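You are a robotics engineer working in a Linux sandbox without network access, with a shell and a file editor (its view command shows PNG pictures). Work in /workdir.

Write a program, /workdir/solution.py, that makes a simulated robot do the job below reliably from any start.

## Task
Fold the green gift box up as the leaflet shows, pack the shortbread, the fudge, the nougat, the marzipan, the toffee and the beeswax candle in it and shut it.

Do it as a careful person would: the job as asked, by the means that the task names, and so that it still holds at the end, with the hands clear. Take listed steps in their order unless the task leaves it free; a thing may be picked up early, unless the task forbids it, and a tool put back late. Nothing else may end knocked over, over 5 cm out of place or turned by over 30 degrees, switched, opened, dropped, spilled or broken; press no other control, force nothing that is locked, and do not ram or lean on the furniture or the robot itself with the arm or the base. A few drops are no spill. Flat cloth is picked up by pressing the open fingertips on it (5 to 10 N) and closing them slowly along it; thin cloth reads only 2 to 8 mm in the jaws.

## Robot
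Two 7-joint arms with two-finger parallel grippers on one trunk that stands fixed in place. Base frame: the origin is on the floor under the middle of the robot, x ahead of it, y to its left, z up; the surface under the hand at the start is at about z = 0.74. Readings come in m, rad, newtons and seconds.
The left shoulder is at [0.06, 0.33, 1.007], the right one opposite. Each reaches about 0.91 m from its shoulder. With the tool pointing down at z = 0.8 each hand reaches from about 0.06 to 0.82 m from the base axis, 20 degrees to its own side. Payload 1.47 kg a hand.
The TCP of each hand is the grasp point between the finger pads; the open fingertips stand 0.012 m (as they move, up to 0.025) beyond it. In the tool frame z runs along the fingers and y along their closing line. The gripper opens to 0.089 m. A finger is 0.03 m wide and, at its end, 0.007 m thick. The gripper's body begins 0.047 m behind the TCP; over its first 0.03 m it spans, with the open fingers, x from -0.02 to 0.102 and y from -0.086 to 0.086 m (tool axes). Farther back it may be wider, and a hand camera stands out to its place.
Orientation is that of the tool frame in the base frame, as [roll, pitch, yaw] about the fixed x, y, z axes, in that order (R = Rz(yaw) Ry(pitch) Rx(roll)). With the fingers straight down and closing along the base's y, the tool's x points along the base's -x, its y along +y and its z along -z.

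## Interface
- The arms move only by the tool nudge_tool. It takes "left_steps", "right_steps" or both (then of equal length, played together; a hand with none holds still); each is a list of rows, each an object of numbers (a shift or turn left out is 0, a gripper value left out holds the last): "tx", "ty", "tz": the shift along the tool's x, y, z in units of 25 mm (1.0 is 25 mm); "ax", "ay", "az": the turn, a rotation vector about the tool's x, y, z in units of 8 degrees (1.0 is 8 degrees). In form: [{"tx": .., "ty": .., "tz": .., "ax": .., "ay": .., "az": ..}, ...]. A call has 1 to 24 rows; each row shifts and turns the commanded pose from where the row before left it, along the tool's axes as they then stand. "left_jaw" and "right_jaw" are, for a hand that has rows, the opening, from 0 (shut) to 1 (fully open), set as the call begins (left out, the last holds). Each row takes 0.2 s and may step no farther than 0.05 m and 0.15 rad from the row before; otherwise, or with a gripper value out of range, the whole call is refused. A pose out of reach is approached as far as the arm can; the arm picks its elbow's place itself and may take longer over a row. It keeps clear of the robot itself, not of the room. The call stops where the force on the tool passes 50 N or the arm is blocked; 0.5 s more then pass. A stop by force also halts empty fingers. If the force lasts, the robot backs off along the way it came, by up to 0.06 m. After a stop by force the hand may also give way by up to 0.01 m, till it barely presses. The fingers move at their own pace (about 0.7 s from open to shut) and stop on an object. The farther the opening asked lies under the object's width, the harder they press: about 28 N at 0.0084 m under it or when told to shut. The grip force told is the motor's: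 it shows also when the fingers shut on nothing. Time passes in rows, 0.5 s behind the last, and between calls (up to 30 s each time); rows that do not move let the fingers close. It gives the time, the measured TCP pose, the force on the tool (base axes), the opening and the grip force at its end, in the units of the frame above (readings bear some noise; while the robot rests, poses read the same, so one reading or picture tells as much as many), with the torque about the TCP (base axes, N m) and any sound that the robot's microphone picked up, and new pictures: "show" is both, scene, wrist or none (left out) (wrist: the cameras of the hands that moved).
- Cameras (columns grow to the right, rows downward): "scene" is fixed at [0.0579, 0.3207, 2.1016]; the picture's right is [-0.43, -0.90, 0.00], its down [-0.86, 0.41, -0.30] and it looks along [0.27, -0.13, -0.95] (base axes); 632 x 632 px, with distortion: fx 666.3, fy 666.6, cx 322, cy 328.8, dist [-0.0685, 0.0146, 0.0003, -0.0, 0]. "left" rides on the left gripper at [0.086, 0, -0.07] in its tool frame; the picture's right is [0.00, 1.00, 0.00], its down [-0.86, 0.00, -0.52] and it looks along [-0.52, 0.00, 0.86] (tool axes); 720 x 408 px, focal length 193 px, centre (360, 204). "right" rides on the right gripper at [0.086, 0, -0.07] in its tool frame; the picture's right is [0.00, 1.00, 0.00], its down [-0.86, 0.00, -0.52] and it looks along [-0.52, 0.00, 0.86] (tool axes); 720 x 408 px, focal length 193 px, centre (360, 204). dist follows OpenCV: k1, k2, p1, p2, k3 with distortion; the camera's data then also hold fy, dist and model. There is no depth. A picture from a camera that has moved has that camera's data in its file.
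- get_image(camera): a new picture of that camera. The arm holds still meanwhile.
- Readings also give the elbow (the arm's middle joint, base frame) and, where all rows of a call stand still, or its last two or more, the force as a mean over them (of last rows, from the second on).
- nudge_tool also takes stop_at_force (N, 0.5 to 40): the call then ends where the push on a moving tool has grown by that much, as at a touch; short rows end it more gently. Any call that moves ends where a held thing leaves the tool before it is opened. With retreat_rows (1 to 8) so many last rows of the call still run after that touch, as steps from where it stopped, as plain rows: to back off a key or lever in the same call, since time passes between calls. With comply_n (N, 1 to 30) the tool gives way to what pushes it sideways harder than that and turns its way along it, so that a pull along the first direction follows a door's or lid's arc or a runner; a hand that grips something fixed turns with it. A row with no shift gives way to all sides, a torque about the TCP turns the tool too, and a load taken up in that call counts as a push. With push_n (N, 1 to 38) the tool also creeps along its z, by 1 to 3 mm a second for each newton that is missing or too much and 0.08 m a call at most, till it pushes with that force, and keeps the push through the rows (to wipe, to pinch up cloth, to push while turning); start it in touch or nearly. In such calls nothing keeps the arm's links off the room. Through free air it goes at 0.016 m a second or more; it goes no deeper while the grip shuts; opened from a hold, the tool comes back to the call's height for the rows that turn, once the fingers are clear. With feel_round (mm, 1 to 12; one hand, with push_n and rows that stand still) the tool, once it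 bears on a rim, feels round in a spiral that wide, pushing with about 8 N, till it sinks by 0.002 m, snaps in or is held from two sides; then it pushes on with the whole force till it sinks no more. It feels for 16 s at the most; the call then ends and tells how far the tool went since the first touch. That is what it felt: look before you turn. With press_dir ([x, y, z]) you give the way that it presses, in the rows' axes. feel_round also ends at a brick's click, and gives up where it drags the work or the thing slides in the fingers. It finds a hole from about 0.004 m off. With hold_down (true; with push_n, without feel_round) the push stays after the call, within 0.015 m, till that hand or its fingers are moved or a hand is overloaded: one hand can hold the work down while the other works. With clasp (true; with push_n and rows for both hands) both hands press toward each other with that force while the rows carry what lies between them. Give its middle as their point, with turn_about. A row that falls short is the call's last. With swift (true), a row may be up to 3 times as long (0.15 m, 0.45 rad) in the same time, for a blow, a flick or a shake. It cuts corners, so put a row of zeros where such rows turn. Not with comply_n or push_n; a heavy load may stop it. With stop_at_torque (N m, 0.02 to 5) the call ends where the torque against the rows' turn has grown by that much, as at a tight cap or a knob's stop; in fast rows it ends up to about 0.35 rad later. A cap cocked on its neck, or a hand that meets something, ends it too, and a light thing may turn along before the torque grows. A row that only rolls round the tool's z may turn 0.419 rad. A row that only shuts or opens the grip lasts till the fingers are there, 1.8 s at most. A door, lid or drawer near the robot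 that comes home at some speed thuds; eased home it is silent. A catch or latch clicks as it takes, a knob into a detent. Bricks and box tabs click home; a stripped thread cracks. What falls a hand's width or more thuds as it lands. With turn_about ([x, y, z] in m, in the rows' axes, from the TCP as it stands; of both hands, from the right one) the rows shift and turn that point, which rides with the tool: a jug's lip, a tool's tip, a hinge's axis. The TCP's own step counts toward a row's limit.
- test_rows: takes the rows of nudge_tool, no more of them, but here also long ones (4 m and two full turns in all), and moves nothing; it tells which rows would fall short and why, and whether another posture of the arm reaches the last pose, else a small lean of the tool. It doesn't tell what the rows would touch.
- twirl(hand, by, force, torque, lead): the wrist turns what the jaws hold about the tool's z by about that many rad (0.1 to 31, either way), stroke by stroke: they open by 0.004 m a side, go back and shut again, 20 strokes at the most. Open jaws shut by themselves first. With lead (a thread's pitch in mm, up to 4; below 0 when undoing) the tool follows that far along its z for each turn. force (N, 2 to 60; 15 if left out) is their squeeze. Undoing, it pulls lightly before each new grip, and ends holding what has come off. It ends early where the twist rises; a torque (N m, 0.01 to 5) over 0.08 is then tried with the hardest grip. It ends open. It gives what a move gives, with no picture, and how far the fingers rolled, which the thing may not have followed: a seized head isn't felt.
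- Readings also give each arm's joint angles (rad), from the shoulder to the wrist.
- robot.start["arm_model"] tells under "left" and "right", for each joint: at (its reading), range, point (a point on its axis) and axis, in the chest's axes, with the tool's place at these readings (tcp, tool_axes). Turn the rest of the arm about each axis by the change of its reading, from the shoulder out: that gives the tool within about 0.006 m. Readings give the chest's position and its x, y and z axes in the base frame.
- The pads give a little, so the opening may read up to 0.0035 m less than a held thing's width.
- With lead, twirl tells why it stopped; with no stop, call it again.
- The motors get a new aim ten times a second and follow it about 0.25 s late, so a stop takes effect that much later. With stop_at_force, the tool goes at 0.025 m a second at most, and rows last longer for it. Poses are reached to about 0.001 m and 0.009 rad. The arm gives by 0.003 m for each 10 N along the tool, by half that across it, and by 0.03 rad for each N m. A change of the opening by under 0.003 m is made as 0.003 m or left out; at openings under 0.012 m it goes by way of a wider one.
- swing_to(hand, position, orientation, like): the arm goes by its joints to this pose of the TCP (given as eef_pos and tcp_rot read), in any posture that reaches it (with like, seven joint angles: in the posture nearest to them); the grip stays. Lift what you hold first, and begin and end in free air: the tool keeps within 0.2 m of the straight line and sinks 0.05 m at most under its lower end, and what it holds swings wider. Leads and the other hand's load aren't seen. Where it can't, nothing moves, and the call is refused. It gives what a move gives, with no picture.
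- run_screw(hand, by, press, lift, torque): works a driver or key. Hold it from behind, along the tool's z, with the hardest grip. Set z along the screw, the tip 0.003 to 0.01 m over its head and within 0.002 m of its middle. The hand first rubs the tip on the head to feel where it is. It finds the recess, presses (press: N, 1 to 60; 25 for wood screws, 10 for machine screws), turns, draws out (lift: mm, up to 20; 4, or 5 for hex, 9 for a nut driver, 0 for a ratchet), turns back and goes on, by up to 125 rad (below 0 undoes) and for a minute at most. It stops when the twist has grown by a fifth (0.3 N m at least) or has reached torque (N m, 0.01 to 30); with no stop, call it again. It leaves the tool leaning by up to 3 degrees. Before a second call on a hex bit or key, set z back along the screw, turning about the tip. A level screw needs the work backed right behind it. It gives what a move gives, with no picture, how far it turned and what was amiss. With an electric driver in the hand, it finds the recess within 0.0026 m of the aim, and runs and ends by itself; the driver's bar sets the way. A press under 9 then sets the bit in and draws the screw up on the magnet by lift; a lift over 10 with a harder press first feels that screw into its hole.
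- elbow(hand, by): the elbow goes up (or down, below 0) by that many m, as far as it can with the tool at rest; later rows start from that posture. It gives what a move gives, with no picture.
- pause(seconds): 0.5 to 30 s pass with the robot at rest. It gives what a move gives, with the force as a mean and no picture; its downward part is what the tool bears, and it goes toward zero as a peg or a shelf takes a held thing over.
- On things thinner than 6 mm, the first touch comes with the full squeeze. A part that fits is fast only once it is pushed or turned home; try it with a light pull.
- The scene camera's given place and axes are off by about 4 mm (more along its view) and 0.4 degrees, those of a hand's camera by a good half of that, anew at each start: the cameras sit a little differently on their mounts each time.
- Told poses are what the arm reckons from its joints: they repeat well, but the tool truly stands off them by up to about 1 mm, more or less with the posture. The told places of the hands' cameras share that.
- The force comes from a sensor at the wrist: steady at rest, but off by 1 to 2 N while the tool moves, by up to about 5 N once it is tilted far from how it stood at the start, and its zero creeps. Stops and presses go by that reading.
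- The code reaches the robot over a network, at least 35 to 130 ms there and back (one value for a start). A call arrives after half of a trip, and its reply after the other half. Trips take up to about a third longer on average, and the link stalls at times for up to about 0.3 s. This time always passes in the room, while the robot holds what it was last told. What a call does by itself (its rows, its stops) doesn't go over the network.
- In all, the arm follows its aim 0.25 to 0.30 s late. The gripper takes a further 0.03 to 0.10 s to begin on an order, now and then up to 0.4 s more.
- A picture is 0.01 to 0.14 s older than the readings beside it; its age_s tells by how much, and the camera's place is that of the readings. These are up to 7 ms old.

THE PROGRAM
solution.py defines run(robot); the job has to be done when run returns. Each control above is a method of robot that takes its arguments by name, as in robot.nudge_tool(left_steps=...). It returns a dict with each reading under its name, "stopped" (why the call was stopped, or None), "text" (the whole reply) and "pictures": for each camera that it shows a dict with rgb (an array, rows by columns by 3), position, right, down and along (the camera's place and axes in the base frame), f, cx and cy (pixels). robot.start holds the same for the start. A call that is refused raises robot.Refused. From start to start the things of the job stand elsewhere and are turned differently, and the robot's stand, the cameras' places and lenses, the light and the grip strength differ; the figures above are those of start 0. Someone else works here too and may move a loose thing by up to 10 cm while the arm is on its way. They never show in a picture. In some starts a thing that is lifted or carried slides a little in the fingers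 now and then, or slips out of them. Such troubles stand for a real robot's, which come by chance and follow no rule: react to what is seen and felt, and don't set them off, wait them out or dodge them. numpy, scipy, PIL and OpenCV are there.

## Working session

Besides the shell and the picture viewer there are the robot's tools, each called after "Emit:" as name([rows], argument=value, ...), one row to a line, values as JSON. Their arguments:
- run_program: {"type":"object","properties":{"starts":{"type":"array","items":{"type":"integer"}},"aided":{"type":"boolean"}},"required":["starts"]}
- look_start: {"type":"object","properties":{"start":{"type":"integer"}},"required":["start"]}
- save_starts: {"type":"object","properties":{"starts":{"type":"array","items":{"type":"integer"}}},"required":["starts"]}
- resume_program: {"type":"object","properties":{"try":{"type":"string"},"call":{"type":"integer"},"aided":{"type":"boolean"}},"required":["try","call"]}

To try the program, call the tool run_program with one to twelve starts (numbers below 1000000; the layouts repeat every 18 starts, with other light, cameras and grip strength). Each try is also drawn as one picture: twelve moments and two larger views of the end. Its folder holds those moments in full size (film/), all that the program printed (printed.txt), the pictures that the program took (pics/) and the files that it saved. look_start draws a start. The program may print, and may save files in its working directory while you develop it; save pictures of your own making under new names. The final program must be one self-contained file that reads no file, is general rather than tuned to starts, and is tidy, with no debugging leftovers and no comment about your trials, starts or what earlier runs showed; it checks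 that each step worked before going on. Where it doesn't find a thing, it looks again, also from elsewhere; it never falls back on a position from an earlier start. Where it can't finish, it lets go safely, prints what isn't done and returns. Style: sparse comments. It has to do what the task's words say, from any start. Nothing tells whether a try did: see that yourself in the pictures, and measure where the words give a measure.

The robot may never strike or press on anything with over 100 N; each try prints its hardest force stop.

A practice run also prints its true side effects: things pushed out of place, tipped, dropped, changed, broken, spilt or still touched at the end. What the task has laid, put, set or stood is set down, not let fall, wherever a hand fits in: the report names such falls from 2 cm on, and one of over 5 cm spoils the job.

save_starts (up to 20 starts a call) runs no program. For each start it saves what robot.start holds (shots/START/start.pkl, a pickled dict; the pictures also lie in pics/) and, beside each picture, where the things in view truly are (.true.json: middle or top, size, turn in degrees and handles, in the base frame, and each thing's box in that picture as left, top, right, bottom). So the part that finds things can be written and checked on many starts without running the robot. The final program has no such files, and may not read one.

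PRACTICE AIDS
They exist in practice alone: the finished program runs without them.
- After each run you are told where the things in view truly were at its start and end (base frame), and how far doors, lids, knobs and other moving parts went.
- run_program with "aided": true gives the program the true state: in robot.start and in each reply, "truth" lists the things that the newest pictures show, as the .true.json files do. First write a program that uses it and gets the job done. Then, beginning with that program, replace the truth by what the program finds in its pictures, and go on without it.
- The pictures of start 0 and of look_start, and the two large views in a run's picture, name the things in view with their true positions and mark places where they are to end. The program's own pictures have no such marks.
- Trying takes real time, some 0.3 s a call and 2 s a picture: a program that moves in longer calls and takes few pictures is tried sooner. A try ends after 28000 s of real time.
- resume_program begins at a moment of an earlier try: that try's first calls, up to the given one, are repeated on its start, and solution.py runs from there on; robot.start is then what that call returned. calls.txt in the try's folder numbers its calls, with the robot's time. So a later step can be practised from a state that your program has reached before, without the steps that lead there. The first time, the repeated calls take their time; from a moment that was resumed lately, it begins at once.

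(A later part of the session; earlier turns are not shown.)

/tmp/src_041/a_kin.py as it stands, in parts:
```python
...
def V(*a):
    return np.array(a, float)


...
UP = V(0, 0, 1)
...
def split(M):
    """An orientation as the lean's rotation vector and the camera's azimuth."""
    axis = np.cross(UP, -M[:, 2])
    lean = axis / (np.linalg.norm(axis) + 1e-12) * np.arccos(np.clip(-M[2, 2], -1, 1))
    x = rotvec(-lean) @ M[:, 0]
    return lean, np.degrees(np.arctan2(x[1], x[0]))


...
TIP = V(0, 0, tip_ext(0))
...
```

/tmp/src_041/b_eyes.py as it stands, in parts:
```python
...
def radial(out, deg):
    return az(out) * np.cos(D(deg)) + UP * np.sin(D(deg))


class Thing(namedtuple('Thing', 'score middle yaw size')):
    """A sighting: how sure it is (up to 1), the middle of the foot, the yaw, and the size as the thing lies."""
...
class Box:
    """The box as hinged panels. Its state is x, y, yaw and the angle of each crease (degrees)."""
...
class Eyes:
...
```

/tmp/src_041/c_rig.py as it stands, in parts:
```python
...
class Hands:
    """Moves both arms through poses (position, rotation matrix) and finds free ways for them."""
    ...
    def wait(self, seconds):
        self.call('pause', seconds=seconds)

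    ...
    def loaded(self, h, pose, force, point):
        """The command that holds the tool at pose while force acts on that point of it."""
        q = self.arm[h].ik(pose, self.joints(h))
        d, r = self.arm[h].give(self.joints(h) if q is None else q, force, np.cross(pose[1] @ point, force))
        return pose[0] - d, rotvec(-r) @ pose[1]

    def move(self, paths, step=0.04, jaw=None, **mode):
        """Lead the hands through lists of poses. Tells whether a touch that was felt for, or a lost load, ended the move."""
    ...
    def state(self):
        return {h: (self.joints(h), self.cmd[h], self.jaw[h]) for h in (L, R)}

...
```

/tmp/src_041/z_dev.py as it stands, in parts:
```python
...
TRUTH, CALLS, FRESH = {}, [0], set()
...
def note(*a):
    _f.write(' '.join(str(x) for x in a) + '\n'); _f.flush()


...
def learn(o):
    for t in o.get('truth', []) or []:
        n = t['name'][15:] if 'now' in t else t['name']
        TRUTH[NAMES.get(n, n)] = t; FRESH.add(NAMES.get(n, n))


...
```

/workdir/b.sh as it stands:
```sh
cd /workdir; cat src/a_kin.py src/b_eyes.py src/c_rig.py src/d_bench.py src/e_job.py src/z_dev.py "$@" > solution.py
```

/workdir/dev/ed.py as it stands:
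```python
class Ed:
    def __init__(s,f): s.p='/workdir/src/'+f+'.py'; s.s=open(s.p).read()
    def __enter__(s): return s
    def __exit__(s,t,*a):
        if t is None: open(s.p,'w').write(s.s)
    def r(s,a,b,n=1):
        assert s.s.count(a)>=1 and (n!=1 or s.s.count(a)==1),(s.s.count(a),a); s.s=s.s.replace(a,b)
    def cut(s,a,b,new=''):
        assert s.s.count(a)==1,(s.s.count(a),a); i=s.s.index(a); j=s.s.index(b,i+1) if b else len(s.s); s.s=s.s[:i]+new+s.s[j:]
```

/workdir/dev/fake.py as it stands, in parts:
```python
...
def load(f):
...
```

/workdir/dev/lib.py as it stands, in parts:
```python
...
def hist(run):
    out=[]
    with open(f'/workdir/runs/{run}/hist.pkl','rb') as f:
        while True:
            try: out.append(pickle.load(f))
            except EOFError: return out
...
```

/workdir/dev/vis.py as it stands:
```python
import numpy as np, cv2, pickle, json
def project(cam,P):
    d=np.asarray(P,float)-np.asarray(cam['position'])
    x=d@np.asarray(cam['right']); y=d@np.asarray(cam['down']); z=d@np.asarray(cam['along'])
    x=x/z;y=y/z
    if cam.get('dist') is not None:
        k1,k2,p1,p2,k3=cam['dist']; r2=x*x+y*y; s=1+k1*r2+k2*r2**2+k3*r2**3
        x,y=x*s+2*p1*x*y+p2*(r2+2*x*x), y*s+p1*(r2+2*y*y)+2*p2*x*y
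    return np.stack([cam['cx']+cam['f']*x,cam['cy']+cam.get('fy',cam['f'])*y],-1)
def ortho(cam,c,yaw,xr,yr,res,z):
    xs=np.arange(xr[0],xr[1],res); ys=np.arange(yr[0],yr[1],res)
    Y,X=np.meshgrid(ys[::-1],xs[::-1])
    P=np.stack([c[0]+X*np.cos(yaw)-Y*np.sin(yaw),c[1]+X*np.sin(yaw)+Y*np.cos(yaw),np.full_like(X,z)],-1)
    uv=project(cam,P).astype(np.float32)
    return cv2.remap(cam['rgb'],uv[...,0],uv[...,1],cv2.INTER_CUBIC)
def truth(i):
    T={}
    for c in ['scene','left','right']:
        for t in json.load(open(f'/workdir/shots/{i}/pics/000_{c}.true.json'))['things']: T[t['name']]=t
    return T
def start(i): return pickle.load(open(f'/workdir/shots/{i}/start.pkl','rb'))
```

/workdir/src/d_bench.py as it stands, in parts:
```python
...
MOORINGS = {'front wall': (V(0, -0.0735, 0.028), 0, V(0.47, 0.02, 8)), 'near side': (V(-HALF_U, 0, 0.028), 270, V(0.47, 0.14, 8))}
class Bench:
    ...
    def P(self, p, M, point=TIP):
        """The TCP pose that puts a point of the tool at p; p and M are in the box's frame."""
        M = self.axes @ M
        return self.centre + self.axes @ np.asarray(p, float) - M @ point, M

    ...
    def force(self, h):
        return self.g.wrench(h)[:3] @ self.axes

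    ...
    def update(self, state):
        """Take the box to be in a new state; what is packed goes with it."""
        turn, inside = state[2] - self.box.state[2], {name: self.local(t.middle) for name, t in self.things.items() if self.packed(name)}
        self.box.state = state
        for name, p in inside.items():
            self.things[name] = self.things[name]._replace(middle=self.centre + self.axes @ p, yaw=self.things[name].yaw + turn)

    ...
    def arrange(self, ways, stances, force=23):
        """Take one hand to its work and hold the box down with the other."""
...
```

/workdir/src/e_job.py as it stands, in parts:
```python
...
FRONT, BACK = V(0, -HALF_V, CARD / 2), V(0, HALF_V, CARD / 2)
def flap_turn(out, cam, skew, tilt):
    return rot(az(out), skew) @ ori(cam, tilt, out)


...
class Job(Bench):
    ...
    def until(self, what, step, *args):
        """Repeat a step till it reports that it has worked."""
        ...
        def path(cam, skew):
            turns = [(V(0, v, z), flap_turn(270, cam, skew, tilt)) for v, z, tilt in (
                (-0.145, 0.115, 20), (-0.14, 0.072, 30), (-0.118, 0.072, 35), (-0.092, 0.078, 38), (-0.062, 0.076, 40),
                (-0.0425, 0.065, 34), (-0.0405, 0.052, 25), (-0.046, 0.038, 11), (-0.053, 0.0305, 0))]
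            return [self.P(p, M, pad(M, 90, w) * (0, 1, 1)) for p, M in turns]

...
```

```bash
cd /workdir; for s in 4 21; do awk '/STEP creasing the back wall/{f=1} /STEP folding the far wing/{f=0} f' runs/040_start$s/log.txt | cut -c1-170 | head -32; done; grep -A22 'def back_wall' /tmp/src_040/e_job.py; cat dev/dbg3.py | cut -c1-200 | head -40
```

```text
STEP creasing the back wall ()
berth [0.366 0.219 3.202] [ 0.03  -0.105  0.   ]
straighten right [ 1.74  0.35 -0.64  2.03  0.04  0.72  1.03]
arrange right score 1.00 cost 0.00 0 moves 2 0.0
#231 see () t=355.8 agree=[208.  16.] d=[ 0.3 -1.1 -0. ] err [-0.  -1.   0.2] fw=89 wt=89 iw=90(+6) ns=89(+3) nfe=90 nbe=79? fs=89 ffe=90 fbe=84(-4)
#233 pinch t=359.0 r p=[  0.1 -73.5  28.2] F=[0.  0.1 0.1]  
#238 see () t=364.7 agree=[208.  11.] d=[-0.1 -2.  -0. ] err [-0.2 -1.   0.2] fw=89 wt=86 iw=93(+4) ns=89(+3) nfe=90 nbe=77? fs=89 ffe=90 fbe=84(-4)
straighten left [-0.08 -0.4  -0.47  2.44 -0.2   1.06  0.8 ]
arrange right score 0.62 cost 0.00 0.16 moves 2 hold (0, 0.112, 0.003) 120.0 [-33.   0.   0.]
#243 see () t=373.7 agree=[194.  20.] d=[-0.   1.1  0.2] err [-0.2  0.   0.3] fw=89(-4) wt=86 iw=93(+4) ns=92? nfe=90 nbe=82(-4) fs=88? ffe=90 fbe=84
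#245 hold t=376.9 l p=[ -0.8 111.5   1. ] F=[ 1.2 -0.8 26.6]  
#246 hold t=377.7 l p=[ -0.7 111.5   1. ] F=[ 2.  -1.5 31.4]  
#248 see () t=377.7 agree=[157.  12.] d=[0.  0.4 0.1] err [-0.2  0.4  0.5] fw=89(-5) wt=86 iw=93(+4) ns=91? nfe=90 nbe=82(-4) fs=90? ffe=90? fbe=84
#251 tip 15 t=382.1 r p=[  0.5 -64.1  72.4] F=[ 0.3 -2.7 -0.4]  
#252 tip 40 t=383.8 r p=[ -0.1 -21.  127.8] F=[ 0.8 -1.9  0.4]  
#253 tip 65 t=385.4 r p=[ -0.2  41.4 158.1] F=[-0.1 -1.6  1.1]  
#255 tip 93 t=387.1 r p=[  0.8 117.5 166.6] F=[-2.  -6.2 12.3]  bw=90 fbe=90 ffe=90 fw=90 iw=97 nbe=90 nfe=90 wt=82
#259 see ('base', 'back wall') t=393.2 agree=[164.  10.] d=[ 0.1 -2.3 -0.2] err [ 0.1 -2.7  0.3] base=38 fw=89(-6) wt=82(+4) iw=97 bw=0 ns=91(-3)? nfe=90? nbe=84 fs=90? f
STEP creasing the back wall ()
berth [0.401 0.172 6.971] [ 0.04 -0.09  0.  ]
straighten right [ 1.44  0.22 -0.45  2.16 -0.11  0.65  0.97]
arrange right score 1.00 cost 0.00 0 moves 2 0.0
#215 see () t=325.6 agree=[213.  21.] d=[ 0.1 -2.  -0.2] err [-0.5 -0.9 -0.2] fw=89 wt=82(+3) iw=97 ns=89 nfe=90 nbe=77? fs=89 ffe=90 fbe=84(-3)
#217 pinch t=328.7 r p=[  0.2 -73.9  27.5] F=[0.  0.3 0.1]  
#222 see () t=334.2 agree=[231.  12.] d=[-0.1 -0.6 -0.2] err [ 0.3 -0.5 -0.4] fw=90 wt=80(+5) iw=98(-4) ns=89 nfe=90 nbe=75? fs=89 ffe=90 fbe=84(-3)
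straighten left [-0.1  -0.38 -0.44  2.43 -0.18  1.07  0.79]
arrange right score 0.62 cost 0.00 0.16 moves 2 hold (0, 0.112, 0.003) 120.0 [-33.   0.   0.]
#227 see () t=343.0 agree=[208.  26.] d=[-0.3  1.   0.2] err [ 0.   0.5 -0.2] fw=90(-5) wt=80(+5) iw=98(-4) ns=91? nfe=90 nbe=79 fs=88? ffe=90 fbe=84
#229 hold t=346.2 l p=[  0.2 111.9   0.7] F=[ 1.1 -0.7 28.2]  
#230 hold t=347.0 l p=[  0.2 111.9   0.7] F=[ 0.9 -0.8 33.2]  
#232 see () t=347.0 agree=[178.  19.] d=[-0.1  0.   0.1] err [-0.1  0.5 -0.1] fw=90(-6) wt=80 iw=98(-4) ns=90? nfe=90 nbe=79 fs=89? ffe=90? fbe=84
#235 tip 15 t=351.3 r p=[  0.2 -64.4  72.8] F=[-0.2 -4.1  1. ]  
   stopped: stopped in row 5 (left hand): the force on the tool passed its limit at 68 N (the readings are from after the stop); the commanded pose is now the mea
#240 see ('base', 'back wall') t=357.2 agree=[234.  78.] d=[ 0.9 -3.   0.1] err [-0.1 -2.5 -0. ] base=0 fw=52 wt=45(+38) iw=69(+25) bw=7 ns=91(-3)? nfe=84(+5) nbe=79(-6) 
RETRY
arrange right score 0.62 cost 0.00 0.16 moves 2 hold (0, 0.112, 0.003) 120.0 [-33.   0.   0.]
#244 see () t=363.1 agree=[194.  32.] d=[-0.4  2.2  0. ] err [-0.5 -0.3  0. ] base=0 fw=52 wt=45(+39) iw=69(+25) bw=7 ns=88? nfe=84(+5) nbe=79 fs=88? ffe=86(+4) fbe=83(-3
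#246 hold t=366.2 l p=[  0.2 113.    1. ] F=[ 1.4 -0.5 25.3]  
#247 hold t=367.0 l p=[  0.2 113.1   0.9] F=[ 2.5 -1.2 34.1]  
#249 see () t=367.0 agree=[143.  24.] d=[-0.2 -1.3 -0.1] err [-0.7 -2.  -0.1] base=7 fw=52 wt=45(+39) iw=69(+25) bw=0 ns=88? nfe=84(+5) nbe=79 fs=89? ffe=90? fbe=83(-3)
#252 tip 15 t=371.3 r p=[  0.1 -66.7  73.4] F=[  9.3  17.8 -23.8]  
#253 tip 40 t=373.0 r p=[  0.5  -8.1 119.2] F=[  9.2  18.  -24.1]  
#254 tip 65 t=374.6 r p=[  0.1  64.7 134.4] F=[  9.5  18.  -24. ]  
FAILED the arms would meet
    def back_wall(self):
        """Crease the back wall by tipping the tray up over it; the tray stays tipped and the lid flat."""
        g, corner, self.creases = self.g, V(-0.015, 0, TIP[2]), ('base', 'back wall')
        at = lambda M, a, gap=0: self.P(BACK + (0.1551 + gap) * radial(270, a) + 0.033 * radial(270, a + 90), M, corner)
        turns = [(ori(270, lean, 270), cost) for lean, cost in ((20, 0), (12, 0.2), (28, 0.2))]
        ways = [Way(R, 0, [raised(at(M, 0, 0.008), 0.05)] + [at(M, a) for a in (0, 30, 60, 93)], M, cost) for M, cost in turns]
        stances = [((0, 0.112, CARD), ori(90 + cam, 33, 90 + off)) for cam, off in ((0, 0), (0, 20), (0, -20), (30, 0), (-30, 0))]
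        M = self.arrange(ways, {L: stances}).detail
        g.move({R: [at(M, 0, 0.008), at(M, 0, 0.002)]}, step=0.02)
        g.tare(R)
        g.move({R: [at(M, 0, -0.003)]}, step=0.003)
        for a0, a1 in ((0, 15), (15, 40), (40, 65), (65, 93)):
            g.move({R: [g.shifted(R, at(M, a)[0] - at(M, a0)[0]) for a in np.linspace(a0, a1, 6)[1:]]},
                   push_n=8, press_dir=(M.T @ -radial(270, (a0 + a1) / 2)).tolist())
            self.rep(R, f'tip {a1}', corner, snap=a1 == 93)  # DEV
        g.wait(2)
        g.move({R: [at(M, a, -0.001) for a in (80, 65, 50)] + [at(M, 45, 0.02)] + [raised(at(M, 45, 0.02), 0.04)] * 2}, step=0.02)
        self.check({'base': 38, 'back wall': 0})
        return self.box['base'] > 20

    def tray_down(self):
        """Press the tray back on to the table by its double wall, which seats that wall too."""
        g, self.creases = self.g, ('base', 'back wall')


import pickle, time
np.set_printoptions(precision=3, suppress=True, linewidth=200)
START = {'arm_model': {'left': {'at': [1.31353, -0.47002, -0.92607, 2.16508, -0.3845, 1.29189, -2.58256], 'range': [[-3.05433, 3.05433], [-2.02458, 2.05949], [-3.05433, 3.05433], [-0.05236, 3.15905], 
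SHOW = 'wrist'
_f = open('log.txt', 'w')
TRUTH = {}


def note(*a):
    _f.write(' '.join(str(x) for x in a) + '\n'); _f.flush()


CALLS = [0]
HIST = []


def trace(g, control, args):
    o = g.last; CALLS[0] += 1
    for t in o.get('truth', []) or []: TRUTH[t['name']] = t
    for l in o['text'].split('\n'):
        if l.strip() and not l.startswith(('clock', 'left_', 'right_', 'chest', 'stopped in', 'left joints', 'right joints')) and 'stops so far' not in l: note('   |', l[:220])
    if o['stopped']: note('   stopped:', o['stopped'][:150])
    HIST.append((control, {k: v for k, v in args.items() if 'steps' not in k}, [h for h in (L, R) if h + '_steps' in args], {k: v for k, v in o.items() if k not in ('pictures', 'text')})); pickle.dump
    c = [g.arm[h].capsules(g.joints(h), g.width(h)) for h in (L, R)]
    gap = segment_gaps(*c).min()
    if gap < 0.015: note(f'   GAP {gap:.3f}')


def angles(o):
    return ' '.join(f"{''.join(w[0] for w in t['name'][15:].split()) if t['name'][15:] not in ('lid','tuck') else t['name'][15:]}={t['now']:.0f}" for t in o.get('truth', []) or [] if t['name'].startsw


def _rep(s, h, tag='', point=TIP):
    g = s.g
    note(f"#{CALLS[0]} {tag} t={g.last['clock']} {h[0]} p={np.round(s.at(h, point) * 1000, 1)} F={np.round(s.force(h), 1)} ", angles(g.last))


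def _true(s, fresh=True):
```

```bash
cd /workdir; cat > dev/mkres.py <<'E'
"""mkres.py RUN:CALL ... -> /tmp/res.py"""
import sys,pickle,base64,zlib; sys.path.insert(0,'/workdir/dev')
from lib import *
S={}
for a in sys.argv[1:]:
    run,n=a.split(':'); n=int(n); H=hist(run)
    see=[r for r in H if r[0]=='see' and r[1]<=n][-1]; job=[r for r in H if r[0]=='job' and r[1]<=n][-1]
    assert job[1]==n,job[1]
    st=pickle.load(open(f"/workdir/shots/{run.split('start')[1]}/start.pkl",'rb'))
    clock=[float(l.split()[1]) for l in open(f'/workdir/runs/{run}/calls.txt') if l.split()[0]==str(n)][0]
    S[clock]=({k:st[k] for k in ('arm_model','chest axes','chest position')},see[7],see[8],job,n)
open('/tmp/res.py','w').write(f'''

def resumed(robot):
    import base64, zlib
    S = pickle.loads(zlib.decompress(base64.b64decode({base64.b64encode(zlib.compress(pickle.dumps(S)))!r})))
    extra, mount, gain, rec, n = S[min(S, key=lambda c: abs(c - robot.start['clock']))]
    robot.start.update(extra)
    j = Job.__new__(Job)
    j.robot, j.g, j.eyes = robot, Hands(robot), Eyes.__new__(Eyes)
    j.eyes.box, j.eyes.mount, j.eyes.gain = Box(), mount, gain
    j.box, g = j.eyes.box, j.g
    _, _, things, j.held, (g.fence, g.slopes), g.cmd, g.jaw, g.zero, j.box.state = rec
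    j.things = {{k: Thing(*t) for k, t in things.items()}}
    j.last_seen, j.doing, j.creases = j.box.state.copy(), '', ['near side']
    j.moored = {{k: j.box.state[:3].copy() for k in MOORINGS}}
    CALLS[0] = n
    learn(robot.start)
    note('resumed', n, robot.start['clock'])
    return j
''')
E
python - <<'E'
import sys; sys.path.insert(0,'/workdir/dev')
from ed import Ed
with Ed('e_job') as e:
    e.cut("        M, stages = self.arrange(ways, {L: stances}).detail","        g.wait(2)\n        g.move({R: [at(M, a, -0.001)","""        M = self.arrange(ways, {L: stances}, 28).detail
        bear = lambda a: g.loaded(R, at(M, a), self.axes @ radial(270, a) * 7, corner)
        g.move({R: [at(M, first, 0.008), at(M, first, 0.002)]}, step=0.02)
        g.move({R: [bear(first)]}, step=0.003)
        self.rep(R, 'bear', corner)  # DEV
        g.move({R: [bear(a) for a in np.linspace(first, 92, 20)]})
        self.rep(R, 'tipped', corner, snap=True)  # DEV
""")
    e.r("""        at = lambda M, a, gap=0: self.P(BACK + (0.1551 + gap) * radial(270, a) + 0.033 * radial(270, a + 90), M, corner)
""","""
        def at(M, a, gap=0):
            heel = max(0, -0.03 * M[:, 0] @ radial(270, a))
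            return self.P(BACK + (0.1551 + heel + gap) * radial(270, a) + 0.033 * radial(270, a + 90), M, corner)

""")
    e.r("flap_turn(out, cam, skew, 5)","flap_turn(out, cam, skew, 7)",2)
    e.r("""        for _ in range(3):
            touch = tip""","""        for dip in (0.0004, 0.0015, 0.002):
            touch = tip""")
    e.r("+ 0.004) - 0.0006 * UP","+ 0.004) - dip * UP")
E
ls shots; for s in 35 4 36; do grep -B1 'STEP creasing the back' runs/041_start$s/log.txt | cut -c1-60; done
```

```text
0
1
10
11
12
13
14
15
16
17
2
3
4
5
6
7
8
9
#215 see ('base', 'back wall') t=371.5 agree=[214.  12.] d=[
STEP creasing the back wall ()
#223 see ('base', 'back wall') t=378.6 agree=[204.   7.] d=[
STEP creasing the back wall ()
#238 see ('base', 'back wall') t=369.3 agree=[272.  20.] d=[
STEP creasing the back wall ()
```

Emit:
save_starts(starts=[20,35,36,47])

```text
shots/20: start.pkl, pics/000_scene.true.json, pics/000_right.true.json, pics/000_left.true.json
shots/35: start.pkl, pics/000_scene.true.json, pics/000_right.true.json, pics/000_left.true.json
shots/36: start.pkl, pics/000_scene.true.json, pics/000_right.true.json, pics/000_left.true.json
shots/47: start.pkl, pics/000_scene.true.json, pics/000_right.true.json, pics/000_left.true.json
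```

```bash
cd /workdir; python dev/mkres.py 041_start35:215 041_start4:223 041_start36:238; cat > /tmp/x.py <<'E'


def run(robot):
    j = resumed(robot); j.locked = True; g = j.g
    move = g.move
    def staged(paths, **kw):
        if R in paths and len(paths[R]) == 20 and not kw:
            P = paths[R]
            for a, b in ((0, 3), (3, 9), (9, 15), (15, 17), (17, 18), (18, 19), (19, 20)):
                move({R: P[a:b]}); j.rep(R, f'tip {(b - 1) * 92 / 19:.0f}', V(-0.015, 0, TIP[2]), snap=True); note('   L', j.force(L))
        else:
            return move(paths, **kw)
    g.move = staged
    j.until('creasing the back wall', j.back_wall)
E
sh b.sh /tmp/res.py /tmp/x.py; python -c "import solution"
```

```text
(no output)
```

Emit:
resume_program(try="041_start35", call=215, aided=true)

```text
start 35: the program crashed; ended at 630 s after 165 calls; force stops 1, the hardest at 50 N; side effects: gift box is still touched; picture: runs/043_start35/film.png
truly, at the start (base frame, m): green gift box middle [0.4, 0.229, 0.741], turned 2.0 degrees; shortbread middle [0.398, -0.234, 0.75], turned 108.0 degrees; green gift box inside top [0.4, 0.23, 0.743], turned 2.0 degrees; fudge middle [0.319, -0.107, 0.75], turned -61.0 degrees; nougat middle [0.514, -0.124, 0.75], turned 62.0 degrees; marzipan middle [0.348, -0.012, 0.749], turned 172.0 degrees; toffee middle [0.322, -0.212, 0.749], turned 161.0 degrees; beeswax candle middle [0.395, -0.095, 0.75], turned 140.0 degrees; brushroll leaflet middle [0.666, -0.126, 0.873], turned 91.0 degrees; orange flat plug middle [0.433, -0.292, 0.745], turned -89.0 degrees; orange round plug middle [0.434, -0.338, 0.746], turned -89.0 degrees; green gift box front wall middle [0.404, 0.128, 0.741], turned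 to -0.0 degrees (shut 90.0, open 0.0); green gift box wall top middle [0.405, 0.101, 0.741], turned to -0.0 degrees (shut 90.0, open 0.0); green gift box right side middle [0.521, 0.233, 0.741], turned to 0.0 degrees (shut 90.0, open 0.0); green gift box inner wall middle [0.406, 0.074, 0.741], turned to -0.0 degrees (shut 90.0, open 0.0); green gift box right front ear middle [0.525, 0.131, 0.741], turned to -0.0 degrees (shut 90.0, open 0.0)
truly, at the end (base frame, m): green gift box middle [0.413, 0.113, 0.741], turned 4.0 degrees; shortbread middle [0.398, -0.234, 0.75], turned 108.0 degrees; green gift box inside top [0.413, 0.115, 0.743], turned 4.0 degrees; fudge middle [0.319, -0.107, 0.75], turned -61.0 degrees; nougat middle [0.514, -0.124, 0.75], turned 62.0 degrees; marzipan middle [0.348, -0.012, 0.749], turned 172.0 degrees; toffee middle [0.322, -0.212, 0.749], turned 161.0 degrees; beeswax candle middle [0.395, -0.095, 0.75], turned 140.0 degrees; green gift box back wall middle [0.406, 0.213, 0.745], turned to 7.8 degrees (shut 90.0, open 0.0); green gift box right back ear middle [0.478, 0.194, 0.767], turned to 85.4 degrees (shut 90.0, open 0.0); green gift box left back ear middle [0.337, 0.186, 0.766], turned to 80.0 degrees (shut 90.0, open 0.0); green gift box inner wall middle [0.419, 0.032, 0.79], turned to 70.3 degrees (shut 90.0, open 0.0); green gift box wall top middle [0.421, 0.008, 0.783], turned to 47.7 degrees (shut 90.0, open 0.0); green gift box left side middle [0.316, 0.106, 0.766], turned to 88.3 degrees (shut 90.0, open 0.0); green gift box right side middle [0.51, 0.12, 0.766], turned to 87.5 degrees (shut 90.0, open 0.0); green gift box front wall middle [0.42, 0.022, 0.761], turned to 52.3 degrees (shut 90.0, open 0.0)
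truly, parts that move: green gift box front wall turns from 90 (shut) to 0 (open) degrees: -0 at the start, -0 to 90.7 on the way, 52.3 at the end; green gift box wall top turns from 90 (shut) to 0 (open) degrees: -0 at the start, -0 to 88.7 on the way, 47.7 at the end; green gift box right side turns from 90 (shut) to 0 (open) degrees: 0 at the start, 0 to 157.7 on the way, 87.5 at the end; green gift box inner wall turns from 90 (shut) to 0 (open) degrees: -0 at the start, -0 to 125.6 on the way, 70.3 at the end; green gift box right front ear turns from 90 (shut) to 0 (open) degrees: -0 at the start, -68.1 to 159.8 on the way, 89.2 at the end; green gift box back wall turns from 90 (shut) to 0 (open) degrees: -0 at the start, -0.2 to 34.1 on the way, 7.8 at the end; green gift box right back ear turns from 90 (shut) to 0 (open) degrees: 0 at the start, -68.1 to 161.3 on the way, 85.4 at the end; green gift box right lid wing turns from 90 (shut) to 0 (open) degrees: 0 at the start, 0 to 0.1 on the way, 0.1 at the end
Traceback (most recent call last):
  File "solution.py", line 1703, in run
    j.until('creasing the back wall', j.back_wall)
    ~~~~~~~^^^^^^^^^^^^^^^^^^^^^^^^^^^^^^^^^^^^^^^
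  File "solution.py", line 1105, in until
    self.until('locking the front wall again', self.roll)
    ~~~~~~~~~~^^^^^^^^^^^^^^^^^^^^^^^^^^^^^^^^^^^^^^^^^^^
  File "solution.py", line 1113, in until
    raise Failed(mishap or 'repeating it does not help')
<run_path>.Failed: repeating it does not help
```

```bash
cd /workdir; cut -c1-190 runs/043_start35/log.txt | head -90
```

```text
resumed 215 371.8
STEP creasing the back wall ()
arrange right score 0.87 cost 0.00 0.16 moves 2 hold (0, 0.112, 0.003) 120.0 [-33.   0.   0.]
#219 see () t=376.9 agree=[209.  27.] d=[0.3 0.5 0.2] err [-0.5  0.8 -0.1] base=0 fw=89(-4) wt=88(-4) iw=91(+7) bw=-0 ns=91? nfe=90 nbe=80 fs=89? ffe=90 fbe=86(-3)
#221 hold t=380.3 l p=[ -0.4 112.    0.8] F=[ 1.4 -0.2 20.4]  
#222 hold t=381.1 l p=[ -0.5 111.9   0.7] F=[ 1.8  0.7 27.7]  
#224 see () t=381.1 agree=[165.  20.] d=[ 0.1 -0.4  0.1] err [-0.4  0.4  0. ] base=0 fw=89(-5) wt=88 iw=91(+7) bw=0 ns=91? nfe=90 nbe=80 fs=90? ffe=90? fbe=86(-4)
#226 bear t=384.4 r p=[ -0.5 -77.6  36.1] F=[-0.5 -5.9  1. ]  
#228 tip 10 t=385.7 r p=[ -0.3 -69.5  60.9] F=[ 0.  -6.5  1.6]  bw=10 fbe=86 ffe=90 fw=90 iw=91 nbe=80 nfe=90 wt=88
   L [ 1.78   1.078 27.4  ]
   stopped: stopped in row 6 (left hand): the force on the tool passed its limit at 50 N (the readings are from after the stop); the commanded pose is now the mea
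RETRY stopped in row 6 (left hand): the force 
#233 see ('base', 'back wall', 'front wall') t=393.4 agree=[226.  75.] d=[-0.3 -0.9 -0.1] err [-0.7 -0.5 -0. ] base=0 fw=52 wt=48(+38) iw=69(+29) bw=8 ns=91? nfe=86(+4) nbe=80 fs=90? ffe=90?
#235 see ('base', 'back wall') t=393.4 agree=[230.  14.] d=[ 0.3 -0.2  0.1] err [-0.4 -0.7  0. ] base=1 fw=52 wt=48 iw=69 bw=8 ns=90? nfe=86(+4) nbe=80(-4) fs=89? ffe=90? fbe=86(-4)
STEP locking the front wall again ()
arrange right score 1.00 cost 0.00 0.15 moves 2 hold (0, 0.05, 0.003) 90.0 [-25.   0.   0.]
#239 see () t=405.4 agree=[252.  27.] d=[0.5 2.3 0. ] err [0.  1.6 0. ] base=0 fw=52 wt=48(-5) iw=69 bw=8 ns=88 nfe=90? nbe=80 fs=88 ffe=90? fbe=86
#241 hold t=408.6 l p=[ 0.1 50.6  2.6] F=[-0.3  1.3 21.6]  
#243 see () t=408.6 agree=[182.  16.] d=[ 0.2 -0.9  0. ] err [0.2 0.7 0. ] base=-0 fw=52 wt=48 iw=69(+3) bw=8 ns=88 nfe=90? nbe=80 fs=88 ffe=90? fbe=86
#248 roll t=417.5 r p=[  1.8 -52.1  34.5] F=[-0.4 -2.3  6. ]  bw=8 fbe=86 ffe=89 fw=88 iw=80 nbe=80 nfe=89 wt=61
#249 w 0.03 0.0336 4.8 t=419.0 r p=[  2.3 -70.1  31.4] F=[ 0.3 -5.   8.3]  
#250 w 0.021 0.029 19.6 t=420.2 r p=[  2.2 -73.   30.2] F=[ -3.1 -10.4  15.1]  
#251 w 0.013 0.029 20.3 t=421.6 r p=[  2.2 -73.   30.2] F=[-3.7 -7.8 17.3]  
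#253 w 0 0.029 19.7 t=422.8 r p=[  2.3 -72.9  30.2] F=[-4.4 -8.  19.3]  bw=8 fbe=86 ffe=92 fw=91 iw=100 nbe=80 nfe=92 wt=66
#257 see ('front wall', 'inner wall') t=431.5 agree=[145.  18.] d=[-0.5  0.1 -0.3] err [-0.3  0.9 -0.3] base=0 fw=52 wt=48 iw=70 bw=8 ns=88 nfe=82(+8)? nbe=80 fs=88 ffe=82(+8)? fbe=86(-3)
RETRY None
straighten right [ 1.14  0.28 -0.36  2.    0.12  0.88  0.65]
arrange right score 1.00 cost 0.00 0.00 moves 1 hold (0, 0.05, 0.003) 90.0 [-25.   0.   0.]
#261 see () t=438.5 agree=[184.  18.] d=[ 0.6 -0.1  0.3] err [0.4 0.8 0.1] base=0 fw=52 wt=48 iw=70(+3) bw=8 ns=88 nfe=90? nbe=80 fs=88 ffe=90? fbe=86
#261 hold t=438.5 l p=[-0.  51.5  2.6] F=[ 0.2 -0.  22.1]  bw=8 fbe=86 fs=88 fw=52 iw=70 nbe=80 ns=88 wt=48
#266 roll t=447.5 r p=[  0.8 -51.4  34.5] F=[ 1.  -1.4  6.1]  bw=8 fbe=86 ffe=90 fw=89 iw=80 nbe=80 nfe=90 wt=61
#267 w 0.03 0.0343 5.1 t=449.0 r p=[  1.8 -69.7  31. ] F=[-0.8 -5.7  9.6]  
#268 w 0.021 0.0301 17.0 t=450.3 r p=[  1.9 -72.8  29.6] F=[-2.5 -9.8 15.4]  
#269 w 0.013 0.0301 17.0 t=451.6 r p=[  2.  -72.7  29.6] F=[-4.6 -8.6 18.9]  
#271 w 0 0.0301 17.1 t=452.9 r p=[  2.  -72.8  29.6] F=[-2.6 -6.  17.6]  bw=8 fbe=86 ffe=92 fw=91 iw=95 nbe=80 nfe=92 wt=73
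#275 see ('front wall', 'inner wall') t=461.5 agree=[144.  18.] d=[-0.5  0.5 -0.3] err [-0.1  0.2 -0.2] base=0 fw=52 wt=48 iw=70 bw=8 ns=88 nfe=82(+8)? nbe=80 fs=88 ffe=82(+9)? fbe=85
RETRY None
arrange right score 1.00 cost 0.00 0.00 moves 1 hold (0, 0.05, 0.003) 90.0 [-25.   0.   0.]
#278 see () t=467.2 agree=[185.  16.] d=[0.6 0.  0.3] err [0.5 0.3 0.1] base=0 fw=52 wt=48 iw=70 bw=8 ns=88 nfe=90? nbe=80 fs=88 ffe=91? fbe=85
#278 hold t=467.2 l p=[-0.2 51.4  2.6] F=[-0.2  1.5 22. ]  bw=8 fbe=85 fs=88 fw=52 iw=70 nbe=80 ns=88 wt=48
#283 roll t=476.2 r p=[  1.1 -51.6  34.5] F=[ 0.1 -1.8  6.1]  bw=8 fbe=85 ffe=90 fw=89 iw=80 nbe=80 nfe=90 wt=60
#284 w 0.03 0.0339 5.5 t=477.7 r p=[  1.7 -70.2  30.3] F=[-1.2 -6.2  9. ]  
#285 w 0.021 0.0301 17.1 t=479.0 r p=[  1.7 -72.6  29.4] F=[ -2.7 -10.7  14.5]  
#286 w 0.013 0.0301 16.9 t=480.3 r p=[  1.7 -72.5  29.4] F=[-4.8 -9.  19.1]  
#288 w 0 0.0301 17.4 t=481.6 r p=[  1.8 -72.4  29.4] F=[-5.  -8.9 18.9]  bw=8 fbe=85 ffe=92 fw=91 iw=94 nbe=80 nfe=92 wt=73
#292 see ('front wall', 'inner wall') t=485.7 agree=[145.  26.] d=[-0.5  0.2 -0.3] err [-0.   0.5 -0.2] base=0 fw=52 wt=48 iw=70(+4) bw=8 ns=88 nfe=82(+8)? nbe=80 fs=88 ffe=82(+9)? fbe=85(-3
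RETRY None
straighten right [ 1.3   0.3  -0.53  2.    0.2   0.89  0.6 ]
arrange right score 1.00 cost 0.00 0.00 moves 1 hold (0, 0.05, 0.003) 90.0 [-25.   0.   0.]
#296 see () t=492.6 agree=[184.  19.] d=[0.4 0.2 0.3] err [0.4 0.7 0.1] base=0 fw=52 wt=48 iw=70(+4) bw=8 ns=88 nfe=90? nbe=80 fs=88 ffe=91? fbe=85
#296 hold t=492.6 l p=[-0.1 51.4  2.3] F=[ 1.1  2.3 21.7]  bw=8 fbe=85 fs=88 fw=52 iw=70 nbe=80 ns=88 wt=48
#301 roll t=501.7 r p=[  1.1 -51.7  33.5] F=[-0.2 -2.5  6.3]  bw=8 fbe=85 ffe=90 fw=90 iw=80 nbe=80 nfe=90 wt=61
#302 w 0.03 0.0339 5.5 t=503.1 r p=[  1.9 -70.2  30.8] F=[ 0.1 -6.3  8.6]  
#303 w 0.021 0.0297 15.6 t=504.4 r p=[  2.  -73.2  30. ] F=[ -2.8 -11.   14.9]  
#304 w 0.013 0.0297 16.1 t=505.7 r p=[  2.  -73.1  30. ] F=[ -4.6 -10.5  18.8]  
#306 w 0 0.0297 16.2 t=507.0 r p=[  2.  -73.1  30. ] F=[-4.  -8.5 19.4]  bw=8 fbe=85 ffe=92 fw=91 iw=95 nbe=80 nfe=92 wt=72
#310 see ('front wall', 'inner wall') t=515.6 agree=[141.  20.] d=[-0.4  0.2 -0.2] err [ 0.1  0.8 -0.1] base=0 fw=52 wt=48 iw=70 bw=8 ns=88 nfe=82(+8)? nbe=80 fs=88 ffe=82(+9)? fbe=85
RETRY None
arrange right score 1.00 cost 0.00 0.00 moves 1 hold (0, 0.05, 0.003) 90.0 [-25.   0.   0.]
#313 see () t=521.4 agree=[186.  20.] d=[ 0.2 -0.3  0.4] err [0.2 0.5 0.2] base=0 fw=52 wt=48 iw=70(+4) bw=8 ns=88 nfe=90? nbe=80 fs=88 ffe=91? fbe=85(-3)
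#313 hold t=521.4 l p=[ 0.1 51.5  2.3] F=[ 0.6  1.9 21.3]  bw=8 fbe=85 fs=88 fw=52 iw=70 nbe=80 ns=88 wt=48
#318 roll t=530.6 r p=[  1.4 -51.7  34.2] F=[ 0.5 -1.4  6.1]  bw=8 fbe=85 ffe=90 fw=89 iw=80 nbe=80 nfe=90 wt=60
#319 w 0.03 0.0336 4.8 t=532.2 r p=[  1.9 -70.2  30.8] F=[ 0.2 -6.8  9.3]  
#320 w 0.021 0.0301 18.7 t=533.5 r p=[  1.9 -73.5  29.1] F=[ -2.  -11.3  14.3]  
#321 w 0.013 0.0301 19.1 t=534.8 r p=[  1.9 -73.3  29.1] F=[-3.8 -9.7 17.6]  
#323 w 0 0.0301 18.5 t=536.1 r p=[  1.9 -73.3  29.1] F=[-3.  -8.3 18.1]  bw=8 fbe=85 ffe=92 fw=91 iw=95 nbe=80 nfe=92 wt=72
#327 see ('front wall', 'inner wall') t=544.8 agree=[139.  22.] d=[-0.2  0.  -0.3] err [-0.   0.5 -0. ] base=0 fw=52 wt=48 iw=70 bw=8 ns=88 nfe=82(+8)? nbe=80 fs=88 ffe=82(+9)? fbe=85(-3)
RETRY None
straighten right [ 1.3   0.3  -0.53  2.    0.2   0.89  0.59]
arrange right score 1.00 cost 0.00 0.00 moves 1 hold (0, 0.05, 0.003) 90.0 [-25.   0.   0.]
#331 see () t=552.1 agree=[185.  17.] d=[0.3 0.1 0.3] err [0.3 0.6 0.2] base=0 fw=52 wt=48 iw=70(+4) bw=8 ns=88 nfe=90? nbe=80 fs=88 ffe=91? fbe=85(-3)
#331 hold t=552.1 l p=[-0.  51.4  2.3] F=[ 0.8  2.5 21.5]  bw=8 fbe=85 fs=88 fw=52 iw=70 nbe=80 ns=88 wt=48
#336 roll t=561.3 r p=[  1.  -51.6  33.8] F=[ 0.5 -1.3  6. ]  bw=8 fbe=85 ffe=90 fw=89 iw=80 nbe=80 nfe=90 wt=62
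#337 w 0.03 0.0339 5.3 t=562.8 r p=[  1.5 -70.7  30.4] F=[-0.1 -6.   8.6]  
#338 w 0.021 0.0301 18.7 t=564.1 r p=[  1.8 -73.1  29.4] F=[ -3.8 -11.2  15.5]  
#339 w 0.013 0.0301 18.8 t=565.4 r p=[  1.9 -73.   29.5] F=[-3.6 -8.1 16.9]  
#341 w 0 0.0301 19.0 t=566.7 r p=[  1.9 -73.   29.4] F=[-4.6 -9.  18.5]  bw=8 fbe=85 ffe=92 fw=91 iw=94 nbe=80 nfe=92 wt=73
#345 see ('front wall', 'inner wall') t=575.4 agree=[143.  20.] d=[-0.3  0.  -0.2] err [-0.1  0.6  0. ] base=0 fw=52 wt=48 iw=70(+4) bw=8 ns=88 nfe=82(+8)? nbe=80 fs=88 ffe=82(+10)? fbe=85(-
RETRY None
arrange right score 1.00 cost 0.00 0.00 moves 1 hold (0, 0.05, 0.003) 90.0 [-25.   0.   0.]
#348 see () t=581.3 agree=[187.  15.] d=[0.2 0.  0.3] err [0.1 0.6 0.3] base=0 fw=52 wt=48 iw=70(+5) bw=8 ns=88 nfe=90? nbe=80 fs=88 ffe=92? fbe=85(-3)
#348 hold t=581.3 l p=[ 0.2 51.4  2.3] F=[ 0.6  2.5 21.8]  bw=8 fbe=85 fs=88 fw=52 iw=70 nbe=80 ns=88 wt=48
#353 roll t=590.5 r p=[  1.1 -51.9  33.8] F=[ 0.7 -1.6  5.3]  bw=8 fbe=85 ffe=89 fw=87 iw=77 nbe=80 nfe=89 wt=64
#354 w 0.03 0.0343 5.4 t=591.9 r p=[  1.6 -70.   30.4] F=[-0.4 -6.6  9. ]  
#355 w 0.021 0.0301 16.7 t=593.2 r p=[  1.7 -73.1  29.3] F=[ -5.  -11.6  16.2]  
#356 w 0.013 0.0301 17.1 t=594.4 r p=[  1.7 -73.1  29.3] F=[-4.  -9.7 17.2]  
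#358 w 0 0.0301 16.4 t=595.7 r p=[  1.8 -72.9  29.3] F=[-5.3 -9.1 18.9]  bw=8 fbe=85 ffe=92 fw=91 iw=93 nbe=80 nfe=92 wt=74
#362 see ('front wall', 'inner wall') t=604.3 agree=[141.  19.] d=[-0.   0.2 -0.3] err [0.1 0.8 0. ] base=0 fw=52 wt=48(-3) iw=70 bw=8 ns=88 nfe=82(+8)? nbe=80 fs=88 ffe=82(+10)? fbe=85(-3)
RETRY None
straighten right [ 1.3   0.3  -0.53  2.    0.2   0.89  0.59]
```

```bash
cd /workdir; for d in runs/04[01]_start* runs/039*; do echo -n "$d "; awk '/STEP creasing the back wall/{f=1} /STEP folding the far wing/{f=0} f' $d/log.txt > /tmp/a; grep -B1 -m1 'tip 15' /tmp/a | grep -oE '(wt|nbe|fbe)=[0-9]*' | tr '\n' ' '; echo -n ' -> '; grep -m1 "see ('base" /tmp/a | grep -oE '(wt|nbe|fbe)=[0-9]*' | tr '\n' ' '; grep -m1 'tip 40' /tmp/a | grep -o 'F=.*\]' | tr '\n' ' '; echo; done; grep -A4 '^ear' runs/041_start35/log.txt | cut -c1-200
```

```text
runs/040_start0 wt=79 nbe=85 fbe=86  -> wt=79 nbe=85 fbe=85 F=[ 0.2 -2.3  1. ] 
runs/040_start11 wt=82 nbe=82 fbe=84  -> wt=81 nbe=84 fbe=84 F=[ 0.7 -2.4  1.4] 
runs/040_start14 wt=82 nbe=86 fbe=86  -> wt=82 nbe=86 fbe=86 F=[ 0.6 -2.7  0.8] 
runs/040_start19 wt=80 nbe=82 fbe=86  -> wt=80 nbe=84 fbe=85 F=[-0.2 -1.7  0.2] 
runs/040_start21 wt=80 nbe=79 fbe=84  -> wt=45 nbe=79 fbe=83 F=[  9.2  18.  -24.1] 
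runs/040_start25 wt=83 nbe=83 fbe=84  -> wt=83 nbe=85 fbe=85 F=[-0.1 -1.6  0.4] 
runs/040_start26 wt=82 nbe=83 fbe=84  -> wt=81 nbe=85 fbe=85 F=[ 0.2 -1.7  0.1] 
runs/040_start30 wt=81 nbe=83 fbe=83  -> wt=81 nbe=84 fbe=84 F=[ 0.2 -2.  -0.1] 
runs/040_start31 wt=80 nbe=83 fbe=87  -> wt=80 nbe=84 fbe=86 F=[ 0.4 -2.2  1. ] 
runs/040_start4 wt=86 nbe=82 fbe=84  -> wt=82 nbe=84 fbe=84 F=[ 0.8 -1.9  0.4] 
runs/040_start5 wt=80 nbe=82 fbe=83  -> wt=79 nbe=84 fbe=84 F=[-0.5 -2.2  1.1] 
runs/040_start9 wt=80 nbe=83 fbe=86  -> wt=80 nbe=84 fbe=85 F=[ 0.3 -2.3  1.2] 
runs/041_start20  -> 
runs/041_start21 wt=88 nbe=82 fbe=83  -> wt=81 nbe=85 fbe=85 F=[ 0.9 -2.   0.3] 
runs/041_start24 wt=87 nbe=82 fbe=83  -> wt=85 nbe=85 fbe=85 F=[ 1.2 -2.4  1.1] 
runs/041_start26 wt=86 nbe=83 fbe=82  -> wt=81 nbe=84 fbe=84 F=[-1.1 -1.4  0.3] 
runs/041_start28 wt=87 nbe=82 fbe=82  -> wt=80 nbe=84 fbe=84 F=[ 0.7 -2.5  0.8] 
runs/041_start33 wt=88 nbe=83 fbe=82  -> wt=85 nbe=85 fbe=85 F=[ 0.6 -2.2  0.2] 
runs/041_start34 wt=86 nbe=86 fbe=84  -> wt=86 nbe=85 fbe=85 F=[ 0.  -1.9  1.4] 
runs/041_start35 wt=88 nbe=80 fbe=86  -> wt=71 nbe=84 fbe=86 F=[-0.7 -3.3  2.2] 
runs/041_start36 wt=87 nbe=81 fbe=82  -> wt=77 nbe=84 fbe=84 F=[ 0.1 -2.9  1.5] 
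runs/041_start4 wt=87 nbe=80 fbe=83  -> wt=71 nbe=80 fbe=83 F=[ 0.  -2.9  1.1] 
runs/041_start41 wt=87 nbe=83 fbe=84  -> wt=87 nbe=85 fbe=85 F=[ 0.5 -1.9  0.5] 
runs/041_start47 wt=86 nbe=81 fbe=86  -> wt=78 nbe=84 fbe=86 F=[ 0.2 -2.3  1. ] 
runs/039_start0  -> 
runs/039_start10  -> wt=88 nbe=85 fbe=85 F=[ 0.2 -2.3  0.9] 
runs/039_start11  -> wt=78 nbe=84 fbe=84 F=[ 0.3 -2.4  0.5] 
runs/039_start14  -> wt=81 nbe=85 fbe=84 F=[ 0.1 -1.9  1.1] 
runs/039_start15  -> wt=86 nbe=85 fbe=85 F=[-0.6 -1.9  0. ] 
runs/039_start16  -> wt=79 nbe=84 fbe=86 F=[-0.3 -2.   0.7] 
runs/039_start17  -> wt=90 nbe=85 fbe=85 F=[-0.8 -2.3  0.5] 
runs/039_start2  -> wt=80 nbe=84 fbe=84 F=[ 0.5 -1.9  0.4] 
runs/039_start4  -> 
runs/039_start5  -> wt=83 nbe=84 fbe=84 F=[-0.2 -2.2  1.1] 
runs/039_start6  -> wt=81 nbe=87 fbe=85 F=[ 0.  -1.5  0.4] 
runs/039_start9  -> wt=82 nbe=84 fbe=84 F=[ 0.1 -1.4  0.2] 
ear 1 1 90.0 [ 0. 10. -0.]
#74 ear t=141.7 l p=[71.2 39.8 20.7] F=[-0.8  0.4  0. ]  
#77 see ('far back ear', 'far side') t=144.3 agree=[188.  33.] d=[0.4 0.3 0.2] err [-1.4 -1.4  0. ] ns=89 nfe=-38? nbe=-38? fs=81 ffe=-32(-17) fbe=86(-7)
STEP folding an ear (-1,)
arrange right score 1.00 cost 0.09 0.15 moves 2 hold (0.04, 0.15, 0.003) 90.0 [-25.   0.   0.]
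--
ear -1 1 -135.0 [ 5. -9.  0.]
#90 ear t=169.8 r p=[-63.9  41.7  22.7] F=[0.7 0.5 0.2]  
#93 see ('near back ear', 'near side') t=172.1 agree=[244.  18.] d=[-0.4  0.7 -0. ] err [-0.1 -0.5  0.5] ns=82 nfe=-34? nbe=80 fs=83? ffe=-32? fbe=86
STEP folding an ear (-1,)
arrange right score 1.00 cost 0.07 0.00 moves 1 hold (0.04, 0.15, 0.003) 90.0 [-25.   0.   0.]
--
ear -1 -1 -45.0 [ -0. -10.   0.]
#99 ear t=188.9 r p=[-63.6 -40.6  22.3] F=[ 1.  -0.2  0. ]  
#102 see ('near front ear', 'near side') t=191.2 agree=[190.  19.] d=[0.7 0.4 0.2] err [-0.3  0.6  0.3] ns=80 nfe=80 nbe=77? fs=80? ffe=-32? fbe=86
STEP folding an ear (1,)
arrange right score 0.69 cost 0.14 0.16 moves 2 hold (0, 0.05, 0.003) 90.0 [-20.  14.   0.]
--
ear 1 -1 -180.0 [ 9.  3. -0.]
#115 ear t=216.6 r p=[ 67.6 -39.3  21.4] F=[-0.9  0.1  0.2]  
#118 see ('far front ear', 'far side') t=218.9 agree=[148.  40.] d=[-0.7  0.1 -0. ] err [-0.  -0.1  0.5] ns=80 nfe=84(-4)? nbe=80 fs=80 ffe=82 fbe=86(-5)
STEP creasing the inner wall ('inner wall',)
arrange right score 1.00 cost 0.00 0.00 moves 1 hold (0, 0.05, 0.003) 90.0 [-20.  14.   0.]
```

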